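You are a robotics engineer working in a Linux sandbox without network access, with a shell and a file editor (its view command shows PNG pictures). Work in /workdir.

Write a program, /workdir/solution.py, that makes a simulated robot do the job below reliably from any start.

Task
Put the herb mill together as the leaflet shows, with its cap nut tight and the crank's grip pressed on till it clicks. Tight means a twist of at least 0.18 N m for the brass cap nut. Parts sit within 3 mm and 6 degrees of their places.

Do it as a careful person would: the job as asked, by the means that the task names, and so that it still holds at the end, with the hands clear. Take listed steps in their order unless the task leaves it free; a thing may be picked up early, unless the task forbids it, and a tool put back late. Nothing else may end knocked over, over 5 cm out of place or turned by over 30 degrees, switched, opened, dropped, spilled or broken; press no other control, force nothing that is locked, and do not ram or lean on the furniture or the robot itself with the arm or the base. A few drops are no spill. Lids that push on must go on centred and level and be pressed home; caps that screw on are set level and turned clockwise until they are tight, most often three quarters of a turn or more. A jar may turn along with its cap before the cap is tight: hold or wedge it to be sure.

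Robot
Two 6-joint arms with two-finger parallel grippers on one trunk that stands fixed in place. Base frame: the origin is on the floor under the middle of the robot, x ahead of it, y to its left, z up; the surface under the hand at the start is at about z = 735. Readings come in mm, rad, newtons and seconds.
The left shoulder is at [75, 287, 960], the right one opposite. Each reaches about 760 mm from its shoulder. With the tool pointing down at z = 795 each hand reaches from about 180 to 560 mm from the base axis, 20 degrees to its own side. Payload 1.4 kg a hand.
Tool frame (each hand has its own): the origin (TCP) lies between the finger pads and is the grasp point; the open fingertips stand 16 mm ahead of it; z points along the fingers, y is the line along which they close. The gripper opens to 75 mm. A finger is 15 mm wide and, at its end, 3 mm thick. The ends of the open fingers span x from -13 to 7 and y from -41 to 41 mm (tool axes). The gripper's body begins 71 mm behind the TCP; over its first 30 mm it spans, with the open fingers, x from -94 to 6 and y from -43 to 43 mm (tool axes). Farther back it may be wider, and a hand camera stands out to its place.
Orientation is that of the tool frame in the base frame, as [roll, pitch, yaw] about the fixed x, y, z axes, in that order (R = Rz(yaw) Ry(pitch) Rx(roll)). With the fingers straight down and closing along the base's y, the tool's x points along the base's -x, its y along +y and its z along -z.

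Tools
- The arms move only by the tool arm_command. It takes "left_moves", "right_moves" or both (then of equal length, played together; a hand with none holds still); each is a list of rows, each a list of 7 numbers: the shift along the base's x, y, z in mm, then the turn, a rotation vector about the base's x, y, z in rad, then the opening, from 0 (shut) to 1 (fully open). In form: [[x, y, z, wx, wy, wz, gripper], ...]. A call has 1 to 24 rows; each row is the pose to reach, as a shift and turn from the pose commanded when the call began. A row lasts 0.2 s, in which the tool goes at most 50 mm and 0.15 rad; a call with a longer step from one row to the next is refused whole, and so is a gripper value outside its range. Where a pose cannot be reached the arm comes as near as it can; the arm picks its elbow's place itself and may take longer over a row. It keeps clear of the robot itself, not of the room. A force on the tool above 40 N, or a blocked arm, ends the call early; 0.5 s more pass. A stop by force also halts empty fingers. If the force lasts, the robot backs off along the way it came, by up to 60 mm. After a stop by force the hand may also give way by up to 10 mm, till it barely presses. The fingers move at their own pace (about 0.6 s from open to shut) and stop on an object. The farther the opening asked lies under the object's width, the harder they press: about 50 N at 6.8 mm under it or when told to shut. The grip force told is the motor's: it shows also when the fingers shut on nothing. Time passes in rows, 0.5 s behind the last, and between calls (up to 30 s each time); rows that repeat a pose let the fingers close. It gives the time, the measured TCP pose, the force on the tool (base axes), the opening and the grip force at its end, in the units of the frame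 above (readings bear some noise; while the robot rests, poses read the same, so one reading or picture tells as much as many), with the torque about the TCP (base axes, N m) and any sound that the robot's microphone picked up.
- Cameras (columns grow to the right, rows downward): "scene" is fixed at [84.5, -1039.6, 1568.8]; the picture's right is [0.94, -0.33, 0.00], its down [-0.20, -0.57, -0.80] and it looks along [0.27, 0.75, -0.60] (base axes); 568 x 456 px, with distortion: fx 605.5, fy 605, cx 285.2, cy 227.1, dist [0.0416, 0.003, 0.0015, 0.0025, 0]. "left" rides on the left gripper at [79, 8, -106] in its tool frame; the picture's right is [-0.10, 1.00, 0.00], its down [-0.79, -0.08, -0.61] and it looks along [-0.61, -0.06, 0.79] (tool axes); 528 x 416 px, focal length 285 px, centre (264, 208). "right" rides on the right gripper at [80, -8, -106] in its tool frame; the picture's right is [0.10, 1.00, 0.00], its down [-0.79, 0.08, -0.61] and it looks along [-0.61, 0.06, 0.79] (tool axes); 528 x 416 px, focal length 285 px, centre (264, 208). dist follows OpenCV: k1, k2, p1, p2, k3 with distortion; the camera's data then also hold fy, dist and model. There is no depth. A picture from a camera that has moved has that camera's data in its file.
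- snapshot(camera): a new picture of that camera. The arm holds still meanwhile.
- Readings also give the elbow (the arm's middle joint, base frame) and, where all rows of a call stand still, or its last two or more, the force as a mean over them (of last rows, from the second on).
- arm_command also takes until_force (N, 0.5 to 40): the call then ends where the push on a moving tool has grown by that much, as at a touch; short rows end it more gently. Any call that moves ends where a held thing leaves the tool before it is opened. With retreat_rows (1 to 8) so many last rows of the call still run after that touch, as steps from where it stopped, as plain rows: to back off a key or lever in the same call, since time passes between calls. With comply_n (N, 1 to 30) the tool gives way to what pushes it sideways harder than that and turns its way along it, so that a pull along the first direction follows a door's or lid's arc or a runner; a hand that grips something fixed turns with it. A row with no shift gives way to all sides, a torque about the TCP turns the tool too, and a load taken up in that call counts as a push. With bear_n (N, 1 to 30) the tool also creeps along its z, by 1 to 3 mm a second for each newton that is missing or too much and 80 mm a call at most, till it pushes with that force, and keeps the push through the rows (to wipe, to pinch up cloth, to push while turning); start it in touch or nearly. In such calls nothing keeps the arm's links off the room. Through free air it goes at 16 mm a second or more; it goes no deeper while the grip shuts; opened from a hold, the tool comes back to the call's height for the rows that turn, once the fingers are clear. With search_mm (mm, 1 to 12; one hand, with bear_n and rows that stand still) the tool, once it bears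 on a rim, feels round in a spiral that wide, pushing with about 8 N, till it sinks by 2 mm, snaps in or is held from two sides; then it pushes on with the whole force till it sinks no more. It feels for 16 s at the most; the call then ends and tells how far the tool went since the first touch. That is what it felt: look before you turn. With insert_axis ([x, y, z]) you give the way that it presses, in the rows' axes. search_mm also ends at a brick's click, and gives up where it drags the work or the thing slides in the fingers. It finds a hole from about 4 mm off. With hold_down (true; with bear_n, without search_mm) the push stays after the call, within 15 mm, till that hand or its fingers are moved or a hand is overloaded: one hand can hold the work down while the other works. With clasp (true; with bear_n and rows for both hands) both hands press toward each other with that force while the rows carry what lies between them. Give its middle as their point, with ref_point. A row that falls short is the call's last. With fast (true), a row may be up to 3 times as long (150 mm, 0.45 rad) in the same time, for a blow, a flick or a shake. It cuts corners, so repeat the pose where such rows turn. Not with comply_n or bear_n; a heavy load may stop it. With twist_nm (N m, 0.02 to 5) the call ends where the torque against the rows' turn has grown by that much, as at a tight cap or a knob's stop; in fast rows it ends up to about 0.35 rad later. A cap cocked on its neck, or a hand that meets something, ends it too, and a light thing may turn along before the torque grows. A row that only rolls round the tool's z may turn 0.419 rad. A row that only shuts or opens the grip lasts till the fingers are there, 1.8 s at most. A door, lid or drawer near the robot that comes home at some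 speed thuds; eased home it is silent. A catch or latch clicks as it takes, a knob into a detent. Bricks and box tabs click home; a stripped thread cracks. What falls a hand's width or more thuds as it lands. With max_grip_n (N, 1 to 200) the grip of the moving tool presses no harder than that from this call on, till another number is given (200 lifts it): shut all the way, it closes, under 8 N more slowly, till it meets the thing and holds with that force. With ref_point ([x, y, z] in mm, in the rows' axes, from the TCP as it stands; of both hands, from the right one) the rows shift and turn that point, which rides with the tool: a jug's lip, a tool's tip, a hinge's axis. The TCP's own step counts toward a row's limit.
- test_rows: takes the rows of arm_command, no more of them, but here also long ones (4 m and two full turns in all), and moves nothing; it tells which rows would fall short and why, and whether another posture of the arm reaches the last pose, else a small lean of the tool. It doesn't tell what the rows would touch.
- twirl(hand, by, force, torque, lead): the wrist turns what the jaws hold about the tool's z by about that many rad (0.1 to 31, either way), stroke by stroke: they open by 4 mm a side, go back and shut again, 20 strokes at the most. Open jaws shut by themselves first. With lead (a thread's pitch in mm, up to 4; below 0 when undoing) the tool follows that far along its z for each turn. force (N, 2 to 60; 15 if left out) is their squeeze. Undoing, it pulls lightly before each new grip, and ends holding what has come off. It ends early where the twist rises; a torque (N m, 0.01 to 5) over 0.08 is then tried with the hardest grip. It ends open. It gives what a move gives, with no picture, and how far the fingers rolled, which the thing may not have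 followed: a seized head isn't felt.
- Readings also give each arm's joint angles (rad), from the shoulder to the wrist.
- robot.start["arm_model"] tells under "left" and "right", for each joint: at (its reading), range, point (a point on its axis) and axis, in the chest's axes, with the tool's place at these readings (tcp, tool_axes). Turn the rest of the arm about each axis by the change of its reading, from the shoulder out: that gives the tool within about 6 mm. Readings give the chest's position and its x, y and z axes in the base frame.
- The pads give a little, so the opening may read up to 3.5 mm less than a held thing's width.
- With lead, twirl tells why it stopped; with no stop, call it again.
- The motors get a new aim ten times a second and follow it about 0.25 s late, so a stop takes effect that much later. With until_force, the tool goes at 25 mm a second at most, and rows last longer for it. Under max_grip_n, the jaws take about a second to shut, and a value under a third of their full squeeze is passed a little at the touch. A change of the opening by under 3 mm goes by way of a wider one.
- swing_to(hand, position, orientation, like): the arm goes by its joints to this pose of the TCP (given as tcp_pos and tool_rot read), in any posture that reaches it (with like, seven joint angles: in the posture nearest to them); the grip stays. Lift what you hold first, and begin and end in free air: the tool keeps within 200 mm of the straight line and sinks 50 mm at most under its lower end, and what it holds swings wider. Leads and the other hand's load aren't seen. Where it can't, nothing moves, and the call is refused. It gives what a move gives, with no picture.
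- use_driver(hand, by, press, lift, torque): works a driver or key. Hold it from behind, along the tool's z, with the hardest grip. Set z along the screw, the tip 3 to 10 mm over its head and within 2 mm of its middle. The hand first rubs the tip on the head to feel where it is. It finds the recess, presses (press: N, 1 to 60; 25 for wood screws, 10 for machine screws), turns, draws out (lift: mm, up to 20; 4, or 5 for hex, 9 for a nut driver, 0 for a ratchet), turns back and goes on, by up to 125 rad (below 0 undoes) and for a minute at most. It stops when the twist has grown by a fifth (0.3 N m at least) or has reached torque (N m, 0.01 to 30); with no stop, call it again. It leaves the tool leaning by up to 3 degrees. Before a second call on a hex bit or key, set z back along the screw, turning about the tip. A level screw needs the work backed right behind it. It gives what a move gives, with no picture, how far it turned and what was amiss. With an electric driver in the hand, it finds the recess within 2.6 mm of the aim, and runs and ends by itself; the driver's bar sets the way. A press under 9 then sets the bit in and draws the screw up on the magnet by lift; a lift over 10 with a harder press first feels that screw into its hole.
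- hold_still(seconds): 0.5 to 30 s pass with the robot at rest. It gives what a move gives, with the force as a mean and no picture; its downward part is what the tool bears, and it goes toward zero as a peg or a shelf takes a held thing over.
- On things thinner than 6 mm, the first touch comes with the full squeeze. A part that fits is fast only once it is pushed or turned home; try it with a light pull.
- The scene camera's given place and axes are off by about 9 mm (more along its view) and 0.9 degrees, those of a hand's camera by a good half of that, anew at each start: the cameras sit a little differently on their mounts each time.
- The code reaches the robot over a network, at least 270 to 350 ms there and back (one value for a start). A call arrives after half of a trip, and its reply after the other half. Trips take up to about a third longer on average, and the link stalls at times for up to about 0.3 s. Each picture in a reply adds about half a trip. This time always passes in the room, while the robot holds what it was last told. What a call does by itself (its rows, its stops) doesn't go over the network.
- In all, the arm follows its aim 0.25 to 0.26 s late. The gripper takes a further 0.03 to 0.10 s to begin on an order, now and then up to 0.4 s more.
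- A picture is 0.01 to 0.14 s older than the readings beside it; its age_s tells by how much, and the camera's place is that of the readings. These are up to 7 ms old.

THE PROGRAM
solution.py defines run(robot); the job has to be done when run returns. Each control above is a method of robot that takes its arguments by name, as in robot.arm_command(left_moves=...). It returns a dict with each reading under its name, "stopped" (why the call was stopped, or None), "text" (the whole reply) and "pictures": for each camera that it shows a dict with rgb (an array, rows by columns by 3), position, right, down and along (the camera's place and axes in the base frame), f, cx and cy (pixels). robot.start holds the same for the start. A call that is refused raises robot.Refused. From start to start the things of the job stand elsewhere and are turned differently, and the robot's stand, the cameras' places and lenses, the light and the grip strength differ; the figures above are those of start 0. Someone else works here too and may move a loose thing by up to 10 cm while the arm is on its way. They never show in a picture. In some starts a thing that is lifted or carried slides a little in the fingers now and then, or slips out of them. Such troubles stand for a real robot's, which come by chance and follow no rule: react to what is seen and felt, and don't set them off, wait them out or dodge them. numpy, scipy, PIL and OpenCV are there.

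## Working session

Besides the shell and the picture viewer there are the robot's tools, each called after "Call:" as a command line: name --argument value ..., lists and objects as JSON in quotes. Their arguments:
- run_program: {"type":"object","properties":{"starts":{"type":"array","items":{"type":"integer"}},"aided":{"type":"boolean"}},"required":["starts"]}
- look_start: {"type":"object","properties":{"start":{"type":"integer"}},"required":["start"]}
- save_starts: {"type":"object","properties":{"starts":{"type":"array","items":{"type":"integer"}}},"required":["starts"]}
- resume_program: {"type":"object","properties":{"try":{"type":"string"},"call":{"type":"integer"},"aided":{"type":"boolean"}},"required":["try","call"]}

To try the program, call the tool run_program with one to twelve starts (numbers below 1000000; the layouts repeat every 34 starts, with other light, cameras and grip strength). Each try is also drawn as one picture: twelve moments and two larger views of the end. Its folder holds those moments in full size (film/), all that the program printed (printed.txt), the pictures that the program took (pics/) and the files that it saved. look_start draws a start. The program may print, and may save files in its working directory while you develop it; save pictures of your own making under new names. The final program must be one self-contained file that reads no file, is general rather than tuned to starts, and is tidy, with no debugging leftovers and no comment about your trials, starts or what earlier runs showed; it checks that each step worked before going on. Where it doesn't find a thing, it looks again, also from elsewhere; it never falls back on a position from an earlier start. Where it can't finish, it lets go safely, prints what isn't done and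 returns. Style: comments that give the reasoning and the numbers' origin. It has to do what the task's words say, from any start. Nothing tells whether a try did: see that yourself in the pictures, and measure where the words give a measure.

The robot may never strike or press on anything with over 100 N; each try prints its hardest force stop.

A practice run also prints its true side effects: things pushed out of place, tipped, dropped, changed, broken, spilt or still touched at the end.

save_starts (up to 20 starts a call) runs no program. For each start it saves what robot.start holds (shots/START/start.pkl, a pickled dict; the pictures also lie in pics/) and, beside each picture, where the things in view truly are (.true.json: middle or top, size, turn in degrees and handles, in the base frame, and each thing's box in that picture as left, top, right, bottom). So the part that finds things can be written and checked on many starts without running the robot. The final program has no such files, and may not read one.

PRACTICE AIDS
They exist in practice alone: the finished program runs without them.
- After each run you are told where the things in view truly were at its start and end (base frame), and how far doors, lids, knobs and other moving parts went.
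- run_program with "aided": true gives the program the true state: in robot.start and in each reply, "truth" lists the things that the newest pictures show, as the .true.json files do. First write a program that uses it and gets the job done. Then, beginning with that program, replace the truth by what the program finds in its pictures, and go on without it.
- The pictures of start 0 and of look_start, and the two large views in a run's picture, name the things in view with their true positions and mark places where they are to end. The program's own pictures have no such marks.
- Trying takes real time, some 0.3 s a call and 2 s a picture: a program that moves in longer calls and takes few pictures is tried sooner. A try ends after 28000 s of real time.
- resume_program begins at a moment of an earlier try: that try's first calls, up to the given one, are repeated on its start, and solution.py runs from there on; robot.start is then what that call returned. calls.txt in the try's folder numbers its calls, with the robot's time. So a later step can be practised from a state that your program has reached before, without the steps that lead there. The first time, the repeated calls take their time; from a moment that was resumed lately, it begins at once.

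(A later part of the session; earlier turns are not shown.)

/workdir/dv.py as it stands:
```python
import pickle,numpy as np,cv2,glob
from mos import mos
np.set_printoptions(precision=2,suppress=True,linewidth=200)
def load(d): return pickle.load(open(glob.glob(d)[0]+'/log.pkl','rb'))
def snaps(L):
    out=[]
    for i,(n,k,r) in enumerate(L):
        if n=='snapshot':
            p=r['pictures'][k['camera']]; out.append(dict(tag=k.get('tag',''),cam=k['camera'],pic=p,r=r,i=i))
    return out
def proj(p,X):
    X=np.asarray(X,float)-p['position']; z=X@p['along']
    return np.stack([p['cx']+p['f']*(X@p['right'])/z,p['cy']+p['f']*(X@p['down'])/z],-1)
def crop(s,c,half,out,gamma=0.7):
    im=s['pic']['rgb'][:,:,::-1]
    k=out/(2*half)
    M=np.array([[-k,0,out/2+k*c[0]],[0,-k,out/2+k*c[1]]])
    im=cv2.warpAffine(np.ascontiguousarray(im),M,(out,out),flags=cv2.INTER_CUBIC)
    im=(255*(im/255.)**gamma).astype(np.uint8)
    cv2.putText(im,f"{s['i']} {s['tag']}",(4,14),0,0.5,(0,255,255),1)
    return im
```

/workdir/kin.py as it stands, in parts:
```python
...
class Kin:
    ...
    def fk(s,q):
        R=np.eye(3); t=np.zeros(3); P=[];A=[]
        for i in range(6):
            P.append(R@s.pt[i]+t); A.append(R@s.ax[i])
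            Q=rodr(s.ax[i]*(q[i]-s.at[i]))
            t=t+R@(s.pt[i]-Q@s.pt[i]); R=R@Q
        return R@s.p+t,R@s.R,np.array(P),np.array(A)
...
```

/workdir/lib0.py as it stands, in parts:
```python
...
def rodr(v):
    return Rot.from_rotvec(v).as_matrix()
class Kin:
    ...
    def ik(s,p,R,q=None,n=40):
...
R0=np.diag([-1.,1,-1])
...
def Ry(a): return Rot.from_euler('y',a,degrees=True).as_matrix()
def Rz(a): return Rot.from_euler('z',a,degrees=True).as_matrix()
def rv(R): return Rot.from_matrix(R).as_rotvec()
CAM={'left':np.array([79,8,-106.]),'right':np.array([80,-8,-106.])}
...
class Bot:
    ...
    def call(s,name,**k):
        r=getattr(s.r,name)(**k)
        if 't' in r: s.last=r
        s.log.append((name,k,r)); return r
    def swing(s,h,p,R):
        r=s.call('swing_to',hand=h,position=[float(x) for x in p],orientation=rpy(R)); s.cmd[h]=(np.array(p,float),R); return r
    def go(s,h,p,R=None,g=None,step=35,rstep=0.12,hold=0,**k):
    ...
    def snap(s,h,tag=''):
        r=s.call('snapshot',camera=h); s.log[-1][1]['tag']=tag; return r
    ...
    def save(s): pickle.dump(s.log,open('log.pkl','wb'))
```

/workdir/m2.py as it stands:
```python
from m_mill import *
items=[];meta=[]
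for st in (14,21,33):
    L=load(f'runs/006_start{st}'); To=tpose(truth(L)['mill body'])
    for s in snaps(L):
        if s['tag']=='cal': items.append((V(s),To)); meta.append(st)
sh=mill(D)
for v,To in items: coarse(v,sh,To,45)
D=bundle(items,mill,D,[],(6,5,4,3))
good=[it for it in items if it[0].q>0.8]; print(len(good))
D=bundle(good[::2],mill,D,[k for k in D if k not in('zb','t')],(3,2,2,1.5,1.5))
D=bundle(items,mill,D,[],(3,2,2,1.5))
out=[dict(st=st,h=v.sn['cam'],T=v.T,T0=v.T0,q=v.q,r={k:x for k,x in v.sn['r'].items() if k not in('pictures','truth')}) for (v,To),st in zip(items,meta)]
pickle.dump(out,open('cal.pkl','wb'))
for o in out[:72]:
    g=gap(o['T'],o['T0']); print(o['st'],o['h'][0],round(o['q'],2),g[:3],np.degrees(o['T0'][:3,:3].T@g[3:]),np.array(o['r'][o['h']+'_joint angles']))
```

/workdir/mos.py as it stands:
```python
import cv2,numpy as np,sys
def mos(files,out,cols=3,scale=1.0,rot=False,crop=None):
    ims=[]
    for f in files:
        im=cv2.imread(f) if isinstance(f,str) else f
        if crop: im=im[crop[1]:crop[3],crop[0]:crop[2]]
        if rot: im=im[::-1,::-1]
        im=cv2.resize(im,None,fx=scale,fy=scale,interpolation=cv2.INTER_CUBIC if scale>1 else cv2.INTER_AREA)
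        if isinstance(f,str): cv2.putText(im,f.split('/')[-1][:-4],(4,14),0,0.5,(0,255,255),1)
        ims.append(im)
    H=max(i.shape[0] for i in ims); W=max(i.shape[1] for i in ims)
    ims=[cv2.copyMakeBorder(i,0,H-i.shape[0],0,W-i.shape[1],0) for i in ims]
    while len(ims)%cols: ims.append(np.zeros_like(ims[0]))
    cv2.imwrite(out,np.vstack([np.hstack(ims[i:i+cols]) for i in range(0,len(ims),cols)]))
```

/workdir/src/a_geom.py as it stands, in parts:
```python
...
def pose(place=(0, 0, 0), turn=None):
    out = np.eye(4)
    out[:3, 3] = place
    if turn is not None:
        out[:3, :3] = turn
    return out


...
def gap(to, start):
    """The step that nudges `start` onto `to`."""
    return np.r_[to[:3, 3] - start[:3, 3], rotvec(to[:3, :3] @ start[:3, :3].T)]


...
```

```bash
cd /workdir; export OPENBLAS_NUM_THREADS=1; python3 - <<'E'
import re
s=open('dv.py').read()
s=s.replace("""    for i,(n,k,r) in enumerate(L):
        if n=='snapshot':""","""    for i,(n,k,r) in enumerate(L):
        if 'left_opening' in r: last=r
        if n=='snapshot':""").replace("pic=p,r=r,","pic=p,r=last,")
open('dv.py','w').write(s)
E
sed -i 's/^D=dict.*/D=dict(b=69.4,z0=3,z1=8.6,zb=10.2,w=49.6,o=28.8,wf=49.5,wb=50,zu=50,t=54,tf=50,tb=54,zt=57.6,ri=28.3,ro=34.85,zc=73.6,n=6.1,rp=4.1,rq=2.9,zp=83.6)/' m_mill.py
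sed -i '/^good=/d; /good\[::2\]/d; s/for o in out\[:72\]/for o in out[:48:2]+out[48:96:2]/' m2.py; time python3 m2.py
```

```text
q 0.81 {}
q 0.84 {}
14 l 0.85 [ 4.89 -7.36 -3.07] [2.63 3.98 1.54] [0.81 0.73 0.   0.92 1.34 1.8  0.94]
14 l 0.83 [-8.99  4.87  2.53] [ 4.13  0.1  -3.08] [ 0.69  0.39  0.    1.28  1.29  1.55 -0.69]
14 l 0.88 [-6.42 10.73  1.98] [ 2.05 -0.49 -5.06] [ 0.45  0.38  0.    1.36  1.31  1.21 -1.32]
14 l 0.84 [-10.86   3.3    1.8 ] [ 2.87  0.3  -5.39] [ 0.17  0.34  0.    1.73  0.84  0.99 -1.24]
14 l 0.88 [-3.75  2.93  3.86] [ 4.4   0.77 -1.88] [ 0.87  0.77  0.    1.02  1.39  1.66 -0.36]
14 l 0.81 [ 6.71 -4.53  6.47] [ 5.15  2.41 -1.37] [0.53 0.7  0.   1.01 1.34 1.55 0.34]
14 l 0.82 [ 8.65 -3.54 -5.56] [1.79 3.59 2.11] [0.88 0.65 0.   1.28 1.12 2.04 1.13]
14 l 0.83 [ 2.79 -6.68  1.79] [ 3.43  3.84 -0.5 ] [0.66 0.86 0.   0.76 1.45 1.54 0.5 ]
14 l 0.69 [ -0.41  -7.29 -10.85] [-0.97  3.66  0.75] [0.77 0.15 0.   1.8  1.02 1.8  1.21]
14 l 0.82 [-0.32 -0.42  0.51] [4.5  2.15 0.15] [ 0.8  -0.08  0.    2.02  0.74  1.79  0.4 ]
14 l 0.84 [ 1.75 -5.78  3.99] [ 4.41  2.77 -0.41] [0.51 0.21 0.   1.94 0.69 1.59 0.44]
14 l 0.82 [-7.09  8.11  3.36] [ 3.87 -0.08 -3.48] [ 0.75  0.4   0.    1.43  1.22  1.51 -0.8 ]
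14 r 0.88 [-11.89   1.61   1.42] [ 0.53 -2.35 -0.07] [ 0.83  0.93  0.    0.7   1.41  1.71 -0.73]
14 r 0.85 [-12.94   2.35   0.51] [-0.26 -2.21 -0.4 ] [ 0.67  0.08  0.    1.9   0.68  1.57 -0.38]
14 r 0.92 [-11.5    9.22  -1.73] [-1.59 -1.41  0.35] [0.92 0.43 0.   1.48 0.91 1.8  0.66]
14 r 0.91 [-10.65   8.58  -1.67] [-1.58 -1.5   0.32] [0.93 0.34 0.   1.51 0.9  1.74 0.66]
14 r 0.92 [-9.23 12.27 -4.29] [-1.79 -1.43  0.55] [0.95 0.79 0.   0.88 1.36 1.83 0.99]
14 r 0.95 [-8.99 -1.09  4.37] [ 1.19 -1.97 -0.06] [ 0.53  0.69  0.    0.84  1.34  1.35 -0.94]
14 r 0.85 [-10.94   5.81  -0.34] [-1.09 -2.24 -0.46] [0.63 0.78 0.   1.11 1.02 1.41 0.11]
14 r 0.94 [-9.66  9.57 -2.39] [-1.63 -1.79  0.38] [0.87 0.81 0.   0.84 1.28 1.72 0.67]
14 r 0.85 [-10.99   3.05  -0.81] [-0.48 -1.99 -0.19] [ 0.81  0.06  0.    2.22  0.14  1.72 -0.07]
14 r 0.88 [-5.42 -4.94  2.1 ] [ 1.61 -1.22 -0.19] [ 0.4   0.65  0.    1.27  1.22  0.86 -1.38]
14 r 0.83 [-10.48  -0.14   2.33] [ 0.92 -2.03 -0.78] [ 0.68  0.12  0.    1.82  0.81  1.25 -0.73]
14 r 0.92 [-7.54 -4.68  2.45] [ 1.28 -1.58 -0.23] [ 0.41  0.37  0.    1.56  1.01  1.06 -1.23]
21 l 0.83 [-15.7    1.86   1.84] [-1.48  1.33 -0.31] [ 0.6   0.67  0.    1.29  0.75  1.14 -0.62]
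21 l 0.82 [-10.85   4.96   3.86] [-0.06  1.28 -0.16] [ 0.5   0.72  0.    1.16  0.96  1.02 -1.11]
21 l 0.74 [-10.21   4.83   1.61] [-1.42  1.02 -0.64] [ 0.67  0.68  0.    1.25  0.82  1.3  -0.8 ]
21 l 0.83 [-17.43  -3.87  -0.19] [-2.41  0.69 -2.9 ] [1.02 0.45 0.   1.7  0.42 1.87 0.29]
21 l 0.82 [-17.04  -5.14   0.43] [-2.55  0.64 -2.89] [0.98 0.34 0.   1.56 0.78 1.78 0.37]
21 l 0.84 [-15.    -6.73   0.47] [-2.53 -0.06 -2.54] [0.77 0.62 0.   1.36 0.85 1.6  0.47]
21 l 0.89 [-13.91 -10.64   1.99] [-1.84 -0.21 -3.81] [0.95 0.75 0.   1.13 0.89 1.9  1.02]
21 l 0.87 [-15.81  -4.73   2.21] [-2.67  0.66 -2.12] [0.71 0.22 0.   1.72 0.69 1.56 0.23]
21 l 0.86 [-18.68   1.38  -0.87] [-1.91  2.15 -0.6 ] [ 0.75  0.58  0.    1.17  0.99  1.42 -0.61]
21 l 0.9 [-18.73  -8.19  -0.25] [-2.14 -0.03 -3.03] [1.05 0.92 0.   0.84 1.06 1.79 0.65]
21 l 0.62 [-9.24  5.43  0.64] [-1.62  0.02 -0.12] [ 0.67  0.13  0.    2.11  0.35  1.03 -0.59]
21 l 0.93 [-12.89 -11.08   0.32] [-2.27 -0.06 -3.45] [0.89 0.76 0.   0.84 1.33 1.75 0.94]
21 r 0.83 [ -6.5  -10.76   7.81] [ 1.28  0.42 -0.65] [0.35 0.25 0.   1.67 1.01 1.52 0.19]
21 r 0.92 [-7.21 -4.63  6.18] [ 0.86 -0.37 -1.87] [0.57 0.25 0.   1.7  1.02 1.78 0.96]
21 r 0.89 [ -0.37 -13.6    6.24] [1.02 1.51 0.48] [ 0.25  0.23  0.    1.59  1.01  1.36 -0.88]
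21 r 0.87 [ -0.06 -13.43   6.77] [1.32 1.08 0.33] [ 0.3   0.35  0.    1.65  0.98  1.27 -0.71]
21 r 0.9 [  8.12 -12.26   6.61] [0.47 1.59 0.39] [ 0.42  0.71  0.    1.13  1.38  1.33 -1.05]
21 r 0.85 [-4.52 -6.62  8.73] [ 0.69 -0.3  -1.19] [0.44 0.68 0.   1.21 1.22 1.44 0.61]
21 r 0.85 [-7.54 -4.93  2.08] [ 0.6  -0.56 -2.33] [0.66 0.44 0.   1.57 0.85 1.84 1.09]
21 r 0.88 [-8.6  -7.92  3.49] [ 0.89 -0.1  -2.08] [0.72 0.03 0.   1.91 0.94 1.9  0.89]
21 r 0.92 [ -3.14 -11.35   8.75] [ 1.72  0.38 -1.11] [0.64 0.37 0.   1.5  1.11 1.59 0.23]
21 r 0.92 [-6.14 -8.74  7.  ] [ 1.25 -0.32 -1.21] [0.47 0.25 0.   1.58 1.06 1.51 0.62]
21 r 0.76 [ -5.97 -10.52   7.94] [ 1.15  0.66 -0.67] [0.33 0.34 0.   1.69 0.94 1.52 0.03]
21 r 0.78 [-6.85 -6.99  2.56] [ 0.78 -0.05 -2.79] [1.03 0.46 0.   1.42 1.12 2.12 1.03]
real	1m17.559s
user	1m11.215s
sys	0m2.277s
```

```bash
cd /workdir; export OPENBLAS_NUM_THREADS=1; cat > m3.py <<'E'
from dfit import *
from kin import Kin
from scipy.optimize import least_squares
out=pickle.load(open('cal.pkl','rb'))
for st in (14,21,33):
    L=load(f'runs/006_start{st}'); d=L[0][2]
    for h in ('left','right'):
        K=Kin(d['arm_model'][h],np.array(d['chest position']),d['chest axes'])
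        O=[o for o in out if o['st']==st and o['h']==h]
        A=[];Y=[];ex=[];prev=None
        for o in O:
            r=o['r']; q=np.array(r[h+'_joint angles'])[[0,1,3,4,5,6]]
            p,R,P,Ax=K.fk(q); c=o['T0'][:3,3]; Rc=o['T0'][:3,:3]
            Tt=pose(r[h+'_tcp_pos'],Rotation.from_euler('xyz',r[h+'_tool_rot']).as_matrix())
            ex.append(gap(Tt,pose(p,R))*[1,1,1,57,57,57])
            J=np.vstack([np.cross(Ax,c-P).T,Ax.T])
            M=np.block([[Rc,0*Rc],[0*Rc,Rc]])
            # gravity torques: masses at link middles
            ms=[((P[1]+P[2])/2,1.0,1),((P[2]+P[3])/2,0.8,2),(P[4],0.45,3),(P[5],0.4,4),((P[5]*2+p)/3,0.7,5)]
            tau=np.array([sum(m*np.cross(x-P[j],[0,0,-9.81e-3])@Ax[j] for x,m,l in ms if l>=j) for j in range(6)])
            sg=np.sign(q-prev) if prev is not None else 0*q; prev=q
            if o['q']<0.75: continue
            A.append(dict(off=J,mount=M,sag=(J*tau)[:,1:5],back=J*sg,gain=J*(q-K.at),sgt=(J*np.tanh(tau/0.05))[:,3:])); Y.append(gap(o['T'],o['T0']))
        print(st,h,len(A),'fk err',np.abs(ex).max(0))
        W=np.array([1,1,1,200,200,200.])
        for terms in (['off'],['off','mount'],['off','mount','sag'],['off','mount','sag','back'],['off','mount','sag','gain'],['off','mount','sag','sgt']):
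            AA=np.vstack([np.hstack([a[t] for t in terms])*W[:,None] for a in A]); y=np.concatenate([y*W for y in Y])
            pr=np.concatenate([{'off':[.03]*6,'mount':[3]*3+[.007]*3,'sag':[.01]*4,'back':[.01]*6,'gain':[.02]*6,'sgt':[0.01]*3}[t] for t in terms])
            x=np.linalg.solve(AA.T@AA+np.diag(1/pr**2),AA.T@y); res=(y-AA@x).reshape(-1,6)/W*[1,1,1,57,57,57]
            xs=x*57.3
            if 'mount' in terms: xs[6:9]=x[6:9]
            print('   ',terms[-1],res.std(0),xs)
E
python3 m3.py
```

```text
14 left 21 fk err [0.65 0.55 0.52 0.13 0.12 0.12]
    off [3.98 3.22 2.65 0.38 0.61 0.23] [-0.35  2.65 -3.12  4.84  1.23  2.48]
    mount [1.63 2.61 2.64 0.31 0.36 0.2 ] [-0.84  2.46 -2.51  4.05  1.12  1.63 -5.86  2.41 -0.33  0.69 -0.27 -0.05]
    sag [1.53 2.52 2.42 0.35 0.33 0.19] [-0.85  2.88 -5.15  3.93  1.13  1.63 -5.87  2.6  -0.71  0.84 -0.27 -0.04 -0.05  0.52  0.03 -1.22]
    back [1.46 2.4  2.43 0.29 0.29 0.18] [-0.85  2.86 -4.98  3.83  1.12  1.65 -5.88  3.13 -1.98  0.78 -0.26 -0.03 -0.03  0.5  -0.21 -1.46 -0.22 -0.1  -0.04 -0.05 -0.21 -0.1 ]
    gain [1.62 1.88 2.46 0.33 0.33 0.24] [-0.7   1.6  -3.63  4.15  1.13  1.6  -5.76  2.52 -2.3   0.81 -0.25 -0.02  0.15  0.19  0.01 -0.23 -1.09 -0.28  1.17  0.83  0.23 -0.12]
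    sgt [1.55 2.52 2.42 0.36 0.32 0.19] [-0.85  2.88 -5.12  3.76  1.14  1.63 -5.89  2.68 -0.82  0.86 -0.28 -0.04 -0.05  0.52 -0.04 -0.88  0.16 -0.11 -0.1 ]
14 right 24 fk err [0.62 0.72 0.52 0.1  0.11 0.17]
    off [1.92 3.66 1.64 0.39 0.38 0.18] [ 1.31 -1.55  2.1  -1.52  2.29  2.53]
    mount [0.88 1.37 1.4  0.28 0.2  0.16] [ 1.08 -0.36  0.7  -1.24  1.89  2.17  3.97 -1.1  -5.49  0.05 -0.25 -0.3 ]
    sag [0.83 1.49 0.9  0.3  0.15 0.15] [ 1.07 -1.33  1.13 -1.28  1.87  2.16  3.99 -2.18 -4.55  0.03 -0.25 -0.29  0.1  -0.11  0.53  0.48]
    back [0.91 1.32 0.87 0.27 0.16 0.15] [ 1.07 -1.54  0.86 -1.53  1.86  2.16  4.06 -1.44 -4.99  0.05 -0.26 -0.3   0.11  0.    0.47  0.22  0.01 -0.27 -0.38 -0.22 -0.05 -0.02]
    gain [0.89 1.04 0.82 0.26 0.17 0.19] [ 1.08 -0.77  0.49 -1.4   1.92  2.29  3.76 -2.33 -2.58  0.06 -0.23 -0.23 -0.03  0.06  0.53 -0.02  1.24  0.43 -0.49 -0.45  0.09  0.18]
    sgt [0.84 1.49 0.89 0.31 0.13 0.15] [ 1.07 -1.31  1.05 -1.12  1.87  2.16  3.99 -2.21 -4.43 -0.02 -0.26 -0.29  0.1  -0.1   0.55  0.14 -0.12  0.12  0.02]
21 left 20 fk err [0.82 0.81 0.78 0.12 0.1  0.15]
    off [2.84 5.54 2.86 0.24 0.27 0.17] [ 1.32 -3.59  5.24 -4.03  0.27  3.59]
    mount [1.91 1.11 2.42 0.18 0.22 0.17] [ 0.93 -2.09  3.1  -3.25  0.44  2.92 -4.35 -2.54 -7.6  -0.26 -0.39 -0.33]
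    sag [1.9  1.13 1.24 0.21 0.21 0.16] [ 0.93 -4.35  5.28 -3.27  0.44  2.93 -4.4  -3.62 -6.42 -0.35 -0.36 -0.31  0.21 -0.41  0.4   1.47]
    back [1.83 0.98 0.99 0.23 0.24 0.16] [ 0.92 -4.47  4.8  -3.43  0.42  2.93 -4.41 -3.33 -6.62 -0.34 -0.36 -0.29  0.23 -0.3   0.39  0.89  0.03 -0.17 -0.3  -0.16 -0.15 -0.03]
    gain [1.45 0.85 1.02 0.23 0.19 0.25] [ 0.85 -2.12  2.16 -3.44  0.4   3.   -4.21 -4.71 -3.93 -0.37 -0.32 -0.27 -0.09  0.14  0.12  0.19  1.11  0.73 -1.53 -1.31 -0.56  0.1 ]
    sgt [1.74 1.09 1.21 0.23 0.25 0.17] [ 0.94 -4.28  5.09 -2.82  0.46  2.97 -4.39 -3.98 -6.   -0.49 -0.36 -0.31  0.21 -0.41  0.52  0.73 -0.31  0.29  0.75]
21 right 24 fk err [0.79 0.67 0.57 0.15 0.14 0.13]
    off [4.54 4.99 2.22 0.36 0.35 0.14] [-0.89 -0.43 -0.35  2.4  -0.   -1.88]
    mount [1.06 1.14 1.25 0.32 0.19 0.12] [-0.61  0.98 -1.11  1.94  0.13 -1.49 -1.65 -1.02 -9.94 -0.37  0.1   0.05]
    sag [0.85 1.1  1.05 0.32 0.19 0.12] [ -0.62   1.43  -2.46   1.76   0.18  -1.48  -1.51  -0.95 -10.08  -0.32   0.15   0.09  -0.06   0.26   0.42  -0.57]
    back [0.8  1.12 1.03 0.3  0.2  0.1 ] [ -0.61   1.37  -2.34   1.75   0.12  -1.49  -1.58  -0.81 -10.31  -0.28   0.14   0.08  -0.05   0.25   0.28  -0.3   -0.02   0.01   0.03  -0.02   0.12   0.02]
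    gain [0.78 0.99 1.04 0.32 0.19 0.12] [-0.63  0.67 -2.37  2.04  0.17 -1.5  -1.46 -1.57 -9.79 -0.25  0.15  0.09  0.04  0.23  0.24 -0.09  0.02 -0.02  0.81  0.27  0.38  0.02]
    sgt [0.78 1.1  1.05 0.31 0.2  0.12] [-0.62  1.42 -2.48  1.7   0.18 -1.48 -1.46 -0.98 -9.98 -0.35  0.17  0.1  -0.06  0.27  0.29 -0.71  0.15  0.06  0.01]
33 left 21 fk err [0.86 0.77 1.13 0.1  0.17 0.15]
    off [1.53 3.91 1.43 0.21 0.17 0.21] [ 0.89 -0.62  1.85 -0.41  2.48  2.48]
    mount [1.04 0.91 1.15 0.17 0.18 0.21] [ 0.6   0.25  0.13  0.4   2.58  2.05 -3.24 -3.35 -4.15  0.04 -0.26 -0.19]
    sag [1.04 0.9  1.1  0.18 0.17 0.21] [ 0.6  -0.04  0.96  0.29  2.57  2.04 -3.24 -3.73 -3.91  0.04 -0.26 -0.19  0.03 -0.16  0.27  0.06]
    back [0.96 0.85 1.08 0.18 0.18 0.2 ] [ 0.62  0.34  0.76  0.16  2.57  2.05 -3.12 -2.99 -4.37  0.01 -0.25 -0.19 -0.01 -0.1   0.2   0.05 -0.07  0.01 -0.08 -0.05 -0.07 -0.02]
    gain [1.01 0.93 1.   0.18 0.17 0.21] [ 0.6   0.73  0.71 -0.08  2.55  1.99 -3.16 -3.04 -4.49  0.07 -0.23 -0.17 -0.05 -0.09  0.1  -0.1  -0.08 -0.05 -0.52 -0.49 -0.06 -0.09]
    sgt [1.02 0.9  1.1  0.18 0.18 0.21] [ 0.6  -0.03  0.96  0.28  2.57  2.06 -3.25 -3.82 -3.86  0.02 -0.26 -0.19  0.03 -0.17  0.28  0.03  0.03  0.01  0.22]
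33 right 24 fk err [0.68 0.62 0.7  0.12 0.14 0.16]
    off [3.14 2.11 1.5  0.36 0.48 0.18] [-0.31  0.5  -1.31  2.08  0.61 -0.45]
    mount [1.16 1.11 1.5  0.23 0.12 0.16] [ 0.08  1.28 -1.11  1.45  0.87  0.05 -3.9   3.51 -5.48 -0.53  0.08  0.22]
    sag [0.98 1.05 1.08 0.21 0.18 0.16] [ 0.07  2.08 -3.63  1.51  0.89  0.05 -3.77  3.37 -5.59 -0.53  0.11  0.24 -0.08  0.45  0.04 -0.54]
    back [0.96 1.07 1.08 0.2  0.18 0.16] [ 0.07  2.03 -3.4   1.54  0.88  0.05 -3.82  3.38 -5.76 -0.5   0.09  0.23 -0.07  0.4  -0.07 -0.35 -0.03 -0.01  0.02 -0.03  0.08  0.  ]
    gain [0.85 0.95 1.06 0.21 0.14 0.17] [ 0.11  0.92 -2.66  1.87  0.89  0.03 -3.62  2.49 -5.51 -0.49  0.12  0.24  0.08  0.26  0.2  -0.03 -0.18 -0.26  0.85  0.71  0.27 -0.06]
    sgt [0.97 1.05 1.09 0.21 0.18 0.16] [ 0.07  2.08 -3.59  1.23  0.89  0.05 -3.77  3.38 -5.63 -0.51  0.11  0.24 -0.08  0.44  0.02 -0.4   0.27 -0.05  0.02]
```

```bash
cd /workdir; { cat lib0.py; cat <<'E'
def Rx(a): return Rot.from_euler('x',a,degrees=True).as_matrix()
def run(robot):
    B=Bot(robot); np.set_printoptions(precision=2,suppress=True,linewidth=200)
    B.swing('left',[250,400,1000],R0); B.swing('right',[250,-400,1000],R0)
    c=np.array([330,30,930.])
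    B.swing('left',c,Rz(-48)@R0)
    R=Rz(42)@Ry(-60)@R0; off=np.radians(18); d=R@np.array([-np.sin(off),0,np.cos(off)])
    cam=c+[0,0,25]-d*270; B.go('right',cam-R@CAM['right'],R,hold=2)
    for y,g in ((-48,1),(-48,0),(-3,0.5),(42,1),(42,0),(-93,0.5),(-138,1),(-138,0)):
        B.go('left',c,Rz(y)@R0,g=g,hold=4); B.snap('right',f'fing {y} {g}')
    B.go('left',c,Rz(-48)@R0,g=1,hold=4)
    B.swing('right',[250,-400,1000],R0)
    h='left'; K=B.K[h]
    def q(p,R): return K.ik(p,R,q=np.array(B.last[h+'_joint angles'])[[0,1,3,4,5,6]])[0]
    c=np.array([340,0,880.]); R=Rz(-48)@R0
    B.go(h,c,R,hold=3)
    for ax in range(3):
        for k in list(range(1,9))+list(range(7,-9,-1))+list(range(-7,1)):
            p=c+np.eye(3)[ax]*k*1.5
            r=B.go(h,p,R); m=B.pose(h)
            print(ax,k*1.5,m[0]-c,np.degrees(rv(m[1]@R.T)),(q(p,R)-q(*m))*1000,r[h+'_force'],r['t'])
    r=B.call('hold_still',seconds=2); print(B.pose(h)[0]-c,r[h+'_force'])
    for ax in range(3):
        for k in list(range(1,4))+list(range(2,-4,-1))+list(range(-2,1)):
            R2=rodr(np.eye(3)[ax]*np.radians(k))@R
            r=B.go(h,c,R2); m=B.pose(h)
            print(ax,k,m[0]-c,np.degrees(rv(m[1]@R.T)),(q(c,R2)-q(*m))*1000,r[h+'_force'],r['t'])
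    B.save()
E
} > solution.py
```

```text
(no output)
```

Call:
run_program --starts '[33]'

```text
start 33: the program ran to its end; ended at 186 s after 156 calls; force stops 0; side effects: none; picture: runs/007_start33/film.png
truly, at the start (base frame, mm): mill body middle [471.0, -84.0, 786.0], turned -90.0 degrees; brass screen middle [327.0, 138.0, 751.0], turned -161.0 degrees; ring burr middle [344.0, -48.0, 759.0], turned -2.0 degrees; cone burr middle [486.0, 252.0, 799.0], turned 59.0 degrees; red hopper middle [425.0, 72.0, 769.0], turned 92.0 degrees; hopper lid middle [541.0, -263.0, 756.0], turned 26.0 degrees; white spacer middle [268.0, 27.0, 751.0], turned 52.0 degrees; crank middle [284.0, -392.0, 757.0], turned -35.0 degrees; catch box middle [268.0, -248.0, 763.0], turned -8.0 degrees; brass cap nut middle [250.0, -145.0, 747.0], turned -167.0 degrees; crank grip middle [433.0, -366.0, 762.0], turned -73.0 degrees; mill work board middle [411.0, -84.0, 745.0], turned -90.0 degrees
truly, at the end (base frame, mm): mill body middle [471.0, -84.0, 786.0], turned -90.0 degrees; brass screen middle [327.0, 138.0, 751.0], turned -161.0 degrees; ring burr middle [344.0, -48.0, 759.0], turned -2.0 degrees; cone burr middle [486.0, 252.0, 799.0], turned 59.0 degrees; red hopper middle [425.0, 72.0, 769.0], turned 92.0 degrees; hopper lid middle [541.0, -263.0, 756.0], turned 26.0 degrees; white spacer middle [268.0, 27.0, 751.0], turned 52.0 degrees; crank middle [284.0, -392.0, 757.0], turned -35.0 degrees; catch box middle [268.0, -248.0, 763.0], turned -8.0 degrees; brass cap nut middle [250.0, -145.0, 747.0], turned -167.0 degrees; crank grip middle [433.0, -366.0, 762.0], turned -73.0 degrees; mill work board middle [411.0, -84.0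, 745.0], turned -90.0 degrees
truly, parts that move: door lever turns from 0 (shut) to 40 (open) degrees: -0 at the start, -0 to -0 on the way, -0 at the end
01] [ -0.33  17.24 -16.2   10.52  -2.13  -0.55] [-3.6, 3.8, -0.5] 161.8
1 2 [-0.1  0.7  2.2] [-0.07  1.45  0.08] [ -1.21  12.59 -11.7    6.52  -6.13  -2.64] [-3.5, 4.0, -1.5] 162.9
1 3 [-0.7 -0.2  3.3] [-0.15  2.3   0.09] [ -3.78  15.33 -11.56   6.48  -6.92  -5.57] [-5.6, 3.3, -1.2] 163.9
1 2 [ 0.  -0.8  1.7] [-0.37  1.95  0.14] [ 0.42  4.29  0.21  0.81  3.81 -2.05] [1.6, -1.7, 1.1] 164.9
1 1 [-0.2 -0.9 -0.5] [-0.03  1.49 -0.1 ] [ 0.51 -9.12 12.86 -9.12  6.45  2.28] [4.3, -4.1, 0.6] 165.9
1 0 [-0.5  2.3 -7. ] [ 0.6   1.13 -0.1 ] [  5.04 -19.39   1.79  -3.53   6.97   6.93] [0.2, -0.9, -0.1] 167.0
1 -1 [ 0.   1.  -5.4] [ 0.44  0.11 -0.22] [  4.4  -21.39  12.26  -9.54   8.95   8.23] [4.4, -5.0, 0.0] 168.0
1 -2 [ 0.3  1.  -4.5] [ 0.25 -1.13 -0.1 ] [  4.83 -15.5    6.62  -4.37   8.22   6.41] [6.9, -6.7, 0.1] 169.1
1 -3 [ 0.5  1.2 -4.9] [ 0.41 -1.91 -0.32] [  5.49 -20.6   13.13 -10.18   9.29  10.71] [6.4, -6.9, 0.3] 170.2
1 -2 [ 0.2  1.8 -5.5] [ 0.46 -1.71  0.02] [ 2.43 -8.89 -8.28  7.84 -1.71  1.94] [-2.5, 1.8, -1.7] 171.3
1 -1 [-0.1  1.3 -0.9] [ 0.35 -1.42 -0.1 ] [ -1.91   4.5  -11.43   7.24  -9.59  -0.16] [-2.0, 2.0, -1.5] 172.3
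1 0 [-0.4  0.1  3.4] [ 0.02 -0.8   0.01] [ -4.33  13.73  -8.66   3.9  -10.5   -4.44] [-4.1, 3.8, -0.2] 173.3
2 1 [-0.9 -0.4  3.1] [-0.24 -0.5   0.53] [-4.15 13.39 -9.21  4.73 -3.54  4.14] [0.3, -0.9, -0.6] 174.4
2 2 [-1.  -0.3  2.9] [-0.24 -0.5   1.39] [ -4.44  13.85 -10.8    5.81  -3.66   6.3 ] [-2.9, 2.4, 1.0] 175.5
2 3 [-0.8 -0.3  2.9] [-0.31 -0.42  2.19] [-3.76 13.2  -9.67  5.35 -1.75 10.43] [-1.4, 1.1, -0.4] 176.5
2 2 [-0.8 -0.2  2.9] [-0.31 -0.42  2.07] [ -2.12  13.58 -10.33   5.6   -1.78  -3.35] [-2.1, 1.1, 0.2] 177.7
2 1 [-0.2  0.1  2.8] [-0.32 -0.42  1.1 ] [-0.6  12.68 -9.17  5.39 -1.62 -2.29] [-3.6, 4.0, 0.0] 178.7
2 0 [-0.2 -0.   2.9] [-0.2  -0.46  0.47] [-0.83 11.28 -6.54  3.19 -3.56 -8.97] [-2.4, 2.6, 0.0] 179.8
2 -1 [0.1 0.3 2.9] [-0.25 -0.5  -0.62] [ 0.01 12.53 -8.53  4.97 -3.39 -6.58] [-1.1, 3.2, -0.8] 180.8
2 -2 [0.4 0.7 2.7] [-0.25 -0.49 -1.59] [ 1.2  12.87 -9.9   6.06 -3.22 -5.85] [-2.7, 3.2, -0.5] 181.8
2 -3 [0.4 0.5 2.7] [-0.26 -0.49 -2.63] [ 0.9  12.24 -8.81  5.66 -3.08 -5.61] [-1.1, 1.0, 1.0] 182.9
2 -2 [0.5 1.  2.8] [-0.26 -0.49 -2.22] [  0.79  13.77 -11.06   6.36  -3.09   4.71] [-2.8, 2.5, -0.5] 183.9
2 -1 [0.4 0.7 2.7] [-0.25 -0.49 -1.71] [ -0.66  13.06 -10.24   6.23  -3.15  11.7 ] [-1.5, 1.2, 0.2] 185.0
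2 0 [0.2 0.5 2.6] [-0.25 -0.5  -0.28] [ -0.64  12.77 -10.13   6.33  -3.39   4.19] [-0.4, 2.0, -0.1] 186.0
```

```bash
cd /workdir; python3 -c "
from dv import *
S=snaps(load('runs/007_start33'))
ims=[crop(s,(262,125),125,450,0.55) for s in S]
mos(ims,'v/a.png',4)
"
```

```text
(no output)
```

View /workdir/v/a.png

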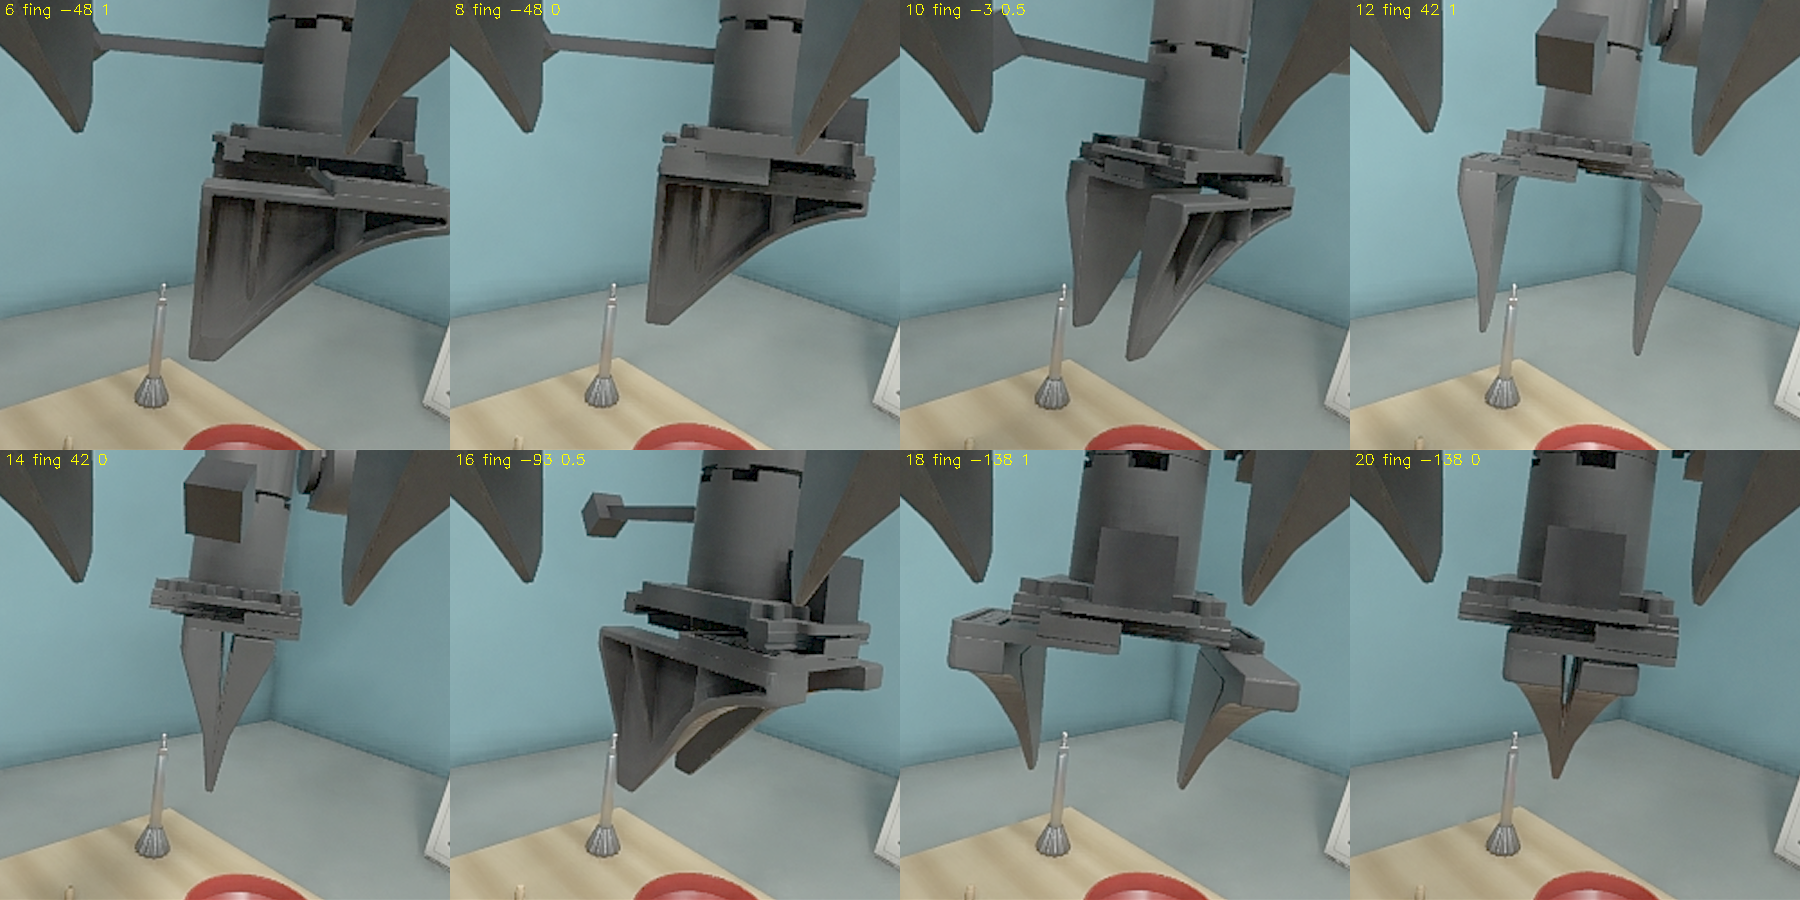

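```bash
cd /workdir; sed -n '1,34p;65,98p' runs/007_start33/printed.txt
```

```text
0 1.5 [0.4 3.  2.6] [ 0.02 -0.03 -0.22] [  2.17  15.08 -15.67   0.48  -0.6    5.99] [-5.5, 7.7, -1.5] 45.4
0 3.0 [1.9 2.2 2.4] [-0.11 -0.14 -0.22] [  1.    15.69 -17.03   4.22  -0.51   4.82] [-6.5, 8.1, -1.2] 46.5
0 4.5 [3.4 1.2 2.5] [-0.24 -0.17 -0.11] [  0.13  14.66 -14.58   4.77   0.72   1.96] [-3.5, 4.3, -1.2] 47.5
0 6.0 [5.1 0.1 2.1] [-0.28 -0.29 -0.1 ] [ -1.6   12.44 -12.06   6.51  -0.41   0.23] [-4.4, 4.6, -1.1] 48.6
0 7.5 [ 5.8 -0.5  2.3] [-0.28 -0.29 -0.1 ] [ -3.77  13.13 -12.51   6.27  -0.42  -1.93] [-7.0, 7.6, -0.6] 49.6
0 9.0 [ 7.3 -0.9  2.3] [-0.28 -0.29  0.01] [ -4.17  11.79 -10.23   5.35  -0.44  -4.33] [-4.5, 4.5, -0.5] 50.7
0 10.5 [ 8.  -1.   2.3] [-0.28 -0.29  0.01] [ -5.56  14.13 -14.36   7.09  -0.42  -5.72] [-4.9, 3.5, 0.0] 51.7
0 12.0 [10.3 -0.3  3.1] [-0.32 -0.24  0.12] [ -2.62  14.31 -11.52   4.08   0.77  -4.78] [-5.1, 3.8, -0.6] 52.8
0 10.5 [10.2 -0.6  3.2] [-0.36 -0.28  0.12] [-0.87  9.79 -3.07  1.2   0.81 -3.03] [-2.3, 2.7, -0.5] 53.8
0 9.0 [10.  -0.9  3.5] [-0.36 -0.28  0.12] [ 0.72  4.53  7.31 -3.82  0.82 -1.45] [0.7, -0.5, 0.5] 54.9
0 7.5 [ 9.4 -0.9  2.9] [-0.37 -0.36  0.01] [ 1.6   2.48  8.68 -2.11 -0.13  1.43] [1.8, -1.4, 0.9] 55.9
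0 6.0 [ 7.4 -0.8  1.6] [-0.15 -0.18 -0.11] [ 0.66 -1.9  10.38 -4.39 -0.48  2.49] [5.2, -3.0, 1.0] 57.1
0 4.5 [ 6.2  0.7 -0.7] [ 0.23  0.17 -0.11] [ 3.36 -9.3  12.58 -8.14 -0.59  5.18] [2.4, -1.6, 0.1] 58.1
0 3.0 [ 4.5  1.7 -2.7] [ 0.37  0.45 -0.1 ] [  5.22 -12.18   8.7   -6.45   1.24   7.04] [5.7, -6.7, 0.7] 59.1
0 1.5 [ 2.   2.1 -4.7] [ 0.66  0.72 -0.22] [  3.98 -16.88   7.5   -7.54   1.03   7.79] [3.9, -3.2, -0.7] 60.2
0 0.0 [ 1.   1.8 -4.9] [ 0.66  0.72 -0.22] [  4.33 -19.61  11.48  -8.75   1.06   8.15] [4.7, -4.1, 0.5] 61.2
0 -1.5 [-0.1  2.  -4.8] [ 0.66  0.72 -0.22] [  5.29 -20.06  12.56  -9.38   1.07   9.1 ] [5.8, -4.8, 0.9] 62.2
0 -3.0 [-1.5  2.1 -4.2] [ 0.66  0.72 -0.22] [  5.63 -19.55  14.   -11.31   1.1    9.44] [7.4, -7.2, 1.0] 63.2
0 -4.5 [-2.9  1.9 -4.7] [ 0.66  0.72 -0.22] [  5.51 -20.84  14.23 -10.25   1.16   9.32] [4.4, -3.8, 0.2] 64.3
0 -6.0 [-4.7  1.9 -5.2] [ 0.75  0.79 -0.28] [  4.93 -22.44  14.51 -10.93   1.14   9.76] [4.8, -4.7, 0.1] 65.4
0 -7.5 [-5.6  1.9 -4.5] [ 0.66  0.72 -0.22] [  6.04 -21.51  16.02 -11.36   1.2    9.87] [3.4, -3.2, 0.9] 66.4
0 -9.0 [-7.6  2.  -4.5] [ 0.66  0.72 -0.22] [  5.41 -19.56  12.55  -9.87   1.28   9.24] [3.9, -4.1, 0.0] 67.5
0 -10.5 [-8.5  1.9 -4.9] [ 0.75  0.8  -0.16] [  6.36 -24.17  18.46 -13.12   1.27   9.19] [4.4, -2.9, 0.5] 68.5
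0 -12.0 [-10.5   2.   -4.5] [ 0.66  0.72 -0.22] [  5.62 -19.76  12.71  -9.83   1.34   9.45] [3.8, -3.8, 0.7] 69.7
0 -10.5 [-10.6   2.2  -4.7] [ 0.75  0.8  -0.16] [  3.38 -16.64   6.19  -8.46   1.41   6.22] [0.3, -0.1, -0.4] 70.7
0 -9.0 [-10.2   2.7  -4.6] [ 0.75  0.8  -0.1 ] [  2.42 -11.68  -2.01  -5.28   1.42   4.26] [2.2, -2.2, -0.4] 71.8
0 -7.5 [-9.8  3.  -4.7] [ 0.75  0.8  -0.1 ] [ 1.05 -7.48 -9.64 -1.9   1.42  2.9 ] [0.7, -0.6, -0.3] 72.8
0 -6.0 [-8.9  3.1 -4.6] [0.71 0.76 0.01] [  0.44  -4.11 -14.81   0.86   1.46   0.29] [-3.1, 3.3, -1.0] 73.8
0 -4.5 [-6.9  0.9 -2.1] [0.24 0.34 0.01] [ -2.     1.12 -11.6    3.41   1.56  -2.16] [-2.5, 3.0, -1.4] 74.9
0 -3.0 [-5.6  0.2 -1.1] [0.02 0.14 0.01] [ -3.36   5.63 -14.46   6.72   1.59  -3.52] [-3.8, 3.7, -0.8] 75.9
0 -1.5 [-3.9 -0.8  1.2] [-0.11 -0.13  0.07] [-5.14  8.78 -9.82  3.96 -0.39 -6.29] [-3.9, 4.9, -1.2] 77.0
0 0.0 [-2.  -0.9  2.4] [-0.28 -0.29  0.12] [ -4.58  12.43 -10.67   5.13  -0.55  -6.73] [-4.7, 3.6, -0.8] 78.0
1 1.5 [-1.2 -0.6  2.6] [-0.36 -0.37  0.12] [-5.06  8.28 -2.38  3.05 -0.52 -7.21] [-1.1, 1.3, 0.3] 79.1
1 3.0 [0.1 0.5 2.7] [-0.36 -0.37  0.12] [-3.56  2.98  7.16 -1.1  -0.47 -5.71] [1.4, -1.7, 0.3] 80.1
2 1.5 [-1.6 -1.  -5.4] [0.79 0.84 0.07] [ -3.43 -25.67  13.54  -7.71   1.47  -4.59] [0.9, -3.8, -0.2] 112.5
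2 3.0 [-1.3 -1.3 -3.3] [0.53 0.61 0.12] [ -3.27 -20.26   7.63  -1.28   1.53  -5.43] [4.7, -4.4, 0.2] 113.5
2 4.5 [-1.5 -1.1 -3.3] [0.62 0.68 0.12] [ -3.34 -21.87   4.01   1.87   1.42  -5.51] [2.7, -3.2, -0.3] 114.6
2 6.0 [-1.9 -0.4 -2.4] [0.66 0.72 0.07] [ -3.05 -19.51  -2.7    5.19   1.38  -4.22] [1.2, -1.7, -2.0] 115.7
2 7.5 [-2.6  0.8 -2. ] [0.87 0.91 0.13] [ -2.31 -19.35  -8.35   5.66   1.33  -4.47] [-0.8, -0.5, -1.9] 116.8
2 9.0 [-2.3  0.4  0. ] [0.87 0.91 0.13] [ -2.42 -21.26  -3.     2.24   1.33  -4.59] [-0.5, -0.9, -2.1] 117.8
2 10.5 [-2.6  0.4  1. ] [0.87 0.91 0.13] [ -2.9  -20.39  -6.52   4.86   1.34  -5.07] [0.1, -0.3, -1.8] 119.0
2 12.0 [-2.6  0.9  2. ] [0.96 0.99 0.13] [ -2.17 -20.99  -7.85   4.82   1.3   -4.33] [-0.3, 0.0, -2.9] 120.0
2 10.5 [-2.4  0.8  2.1] [0.87 0.91 0.13] [ -1.99 -19.06  -4.46   1.48   1.32  -4.15] [0.3, -1.8, -0.7] 121.1
2 9.0 [-2.2  0.6  2. ] [0.83 0.87 0.13] [ -1.94 -18.85   0.9   -2.99   1.41  -4.1 ] [1.7, -2.3, -0.4] 122.1
2 7.5 [-1.5 -0.   1.6] [0.66 0.72 0.12] [ -1.69 -18.     4.61  -3.53   1.45  -3.85] [0.1, -0.7, -0.3] 123.1
2 6.0 [-1.4 -0.4  0.9] [0.58 0.64 0.12] [ -2.11 -17.01   6.48  -4.39   1.47  -4.27] [3.6, -3.4, 1.6] 124.2
2 4.5 [-1.  -0.8  0.2] [0.5  0.65 0.13] [ -1.7  -18.11  11.81  -7.59   2.47  -3.86] [2.8, -4.1, 0.5] 125.2
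2 3.0 [-1.8 -0.2 -1.8] [0.58 0.72 0.13] [ -2.1  -16.17   6.01  -5.76   2.46  -4.26] [2.6, -3.5, -0.1] 126.3
2 1.5 [-1.5 -0.7 -1.9] [0.5  0.65 0.13] [ -2.35 -15.72  11.22  -9.39   2.48  -4.51] [2.2, -3.0, 0.7] 127.4
2 0.0 [-0.8 -1.  -2.2] [0.36 0.45 0.07] [ -2.12 -13.67  13.2   -9.41   1.5   -3.28] [2.6, -2.5, 0.2] 128.4
2 -1.5 [-0.8 -1.  -3.6] [0.36 0.45 0.07] [ -2.12 -13.61  13.52  -9.79   1.5   -3.28] [1.9, -3.4, 0.6] 129.4
2 -3.0 [-1.7 -0.4 -5.9] [0.45 0.53 0.07] [ -2.69 -11.57   6.34  -6.7    1.49  -3.85] [2.6, -4.5, 0.4] 130.5
2 -4.5 [-0.9 -0.4 -6.3] [0.36 0.45 0.07] [ -1.39 -11.06  10.23  -9.08   1.49  -2.55] [4.5, -6.3, 1.1] 131.5
2 -6.0 [-1.4 -0.7 -7.3] [0.36 0.45 0.07] [ -2.64 -10.18  10.7  -10.42   1.51  -3.8 ] [2.1, -2.8, 0.3] 132.5
2 -7.5 [-1.  -0.7 -8. ] [0.32 0.41 0.07] [ -2.    -9.73  13.32 -12.47   1.51  -3.16] [3.1, -3.6, 0.6] 133.6
2 -9.0 [-0.9 -0.8 -9.2] [0.28 0.29 0.07] [ -2.34  -7.89  11.68 -10.69   0.53  -3.5 ] [5.1, -6.8, 0.9] 134.6
2 -10.5 [ -1.2  -0.8 -11.2] [0.24 0.34 0.07] [-2.46 -7.32  8.7  -8.3   1.54 -3.62] [2.7, -2.2, 0.5] 135.6
2 -12.0 [ -1.   -1.4 -12.2] [0.2  0.21 0.12] [-3.35 -7.31 11.07 -8.66  0.38 -5.51] [4.6, -5.9, -0.3] 136.8
2 -10.5 [ -1.1  -0.7 -12.4] [0.28 0.29 0.12] [-2.41 -8.2   5.44 -4.18  0.54 -4.57] [0.2, -0.7, -0.5] 137.8
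2 -9.0 [ -1.1  -0.6 -12.3] [0.28 0.29 0.12] [-2.27 -8.93  1.1   0.85  0.54 -4.42] [0.1, -0.7, -0.3] 138.8
2 -7.5 [ -1.5   0.1 -11.8] [0.36 0.45 0.12] [-1.52 -9.5  -2.5   1.99  1.5  -3.68] [-0.9, 0.7, -1.7] 139.8
2 -6.0 [ -2.    0.3 -11.6] [0.45 0.53 0.12] [ -2.03 -10.52  -6.34   4.83   1.5   -4.19] [0.4, -0.2, -1.2] 140.9
2 -4.5 [ -2.7   0.6 -10.6] [0.62 0.68 0.12] [ -2.74 -11.8   -6.81   2.62   1.41  -4.91] [-1.0, 0.0, -1.5] 142.0
2 -3.0 [-2.9  1.2 -9.8] [0.75 0.8  0.12] [ -2.18 -12.94  -8.19   2.13   1.36  -4.35] [-5.2, 4.3, -2.0] 143.3
2 -1.5 [-2.2  0.5 -8. ] [0.62 0.68 0.07] [ -2.17 -14.08  -4.51   2.57   1.45  -3.33] [-2.1, 1.4, -2.2] 144.4
2 0.0 [-2.5  1.  -7.6] [0.75 0.8  0.07] [ -1.94 -15.11  -7.59   3.71   1.34  -3.11] [-0.7, 0.3, -1.4] 145.4
[-2.4  1.  -7.3] [-0.6, -0.2, -0.5]
0 1 [-0.7  0.1 -1. ] [0.81 0.3  0.12] [ 1.44  0.7  -5.38  3.53  6.07 -0.65] [-1.8, 3.3, -1.6] 149.2
```

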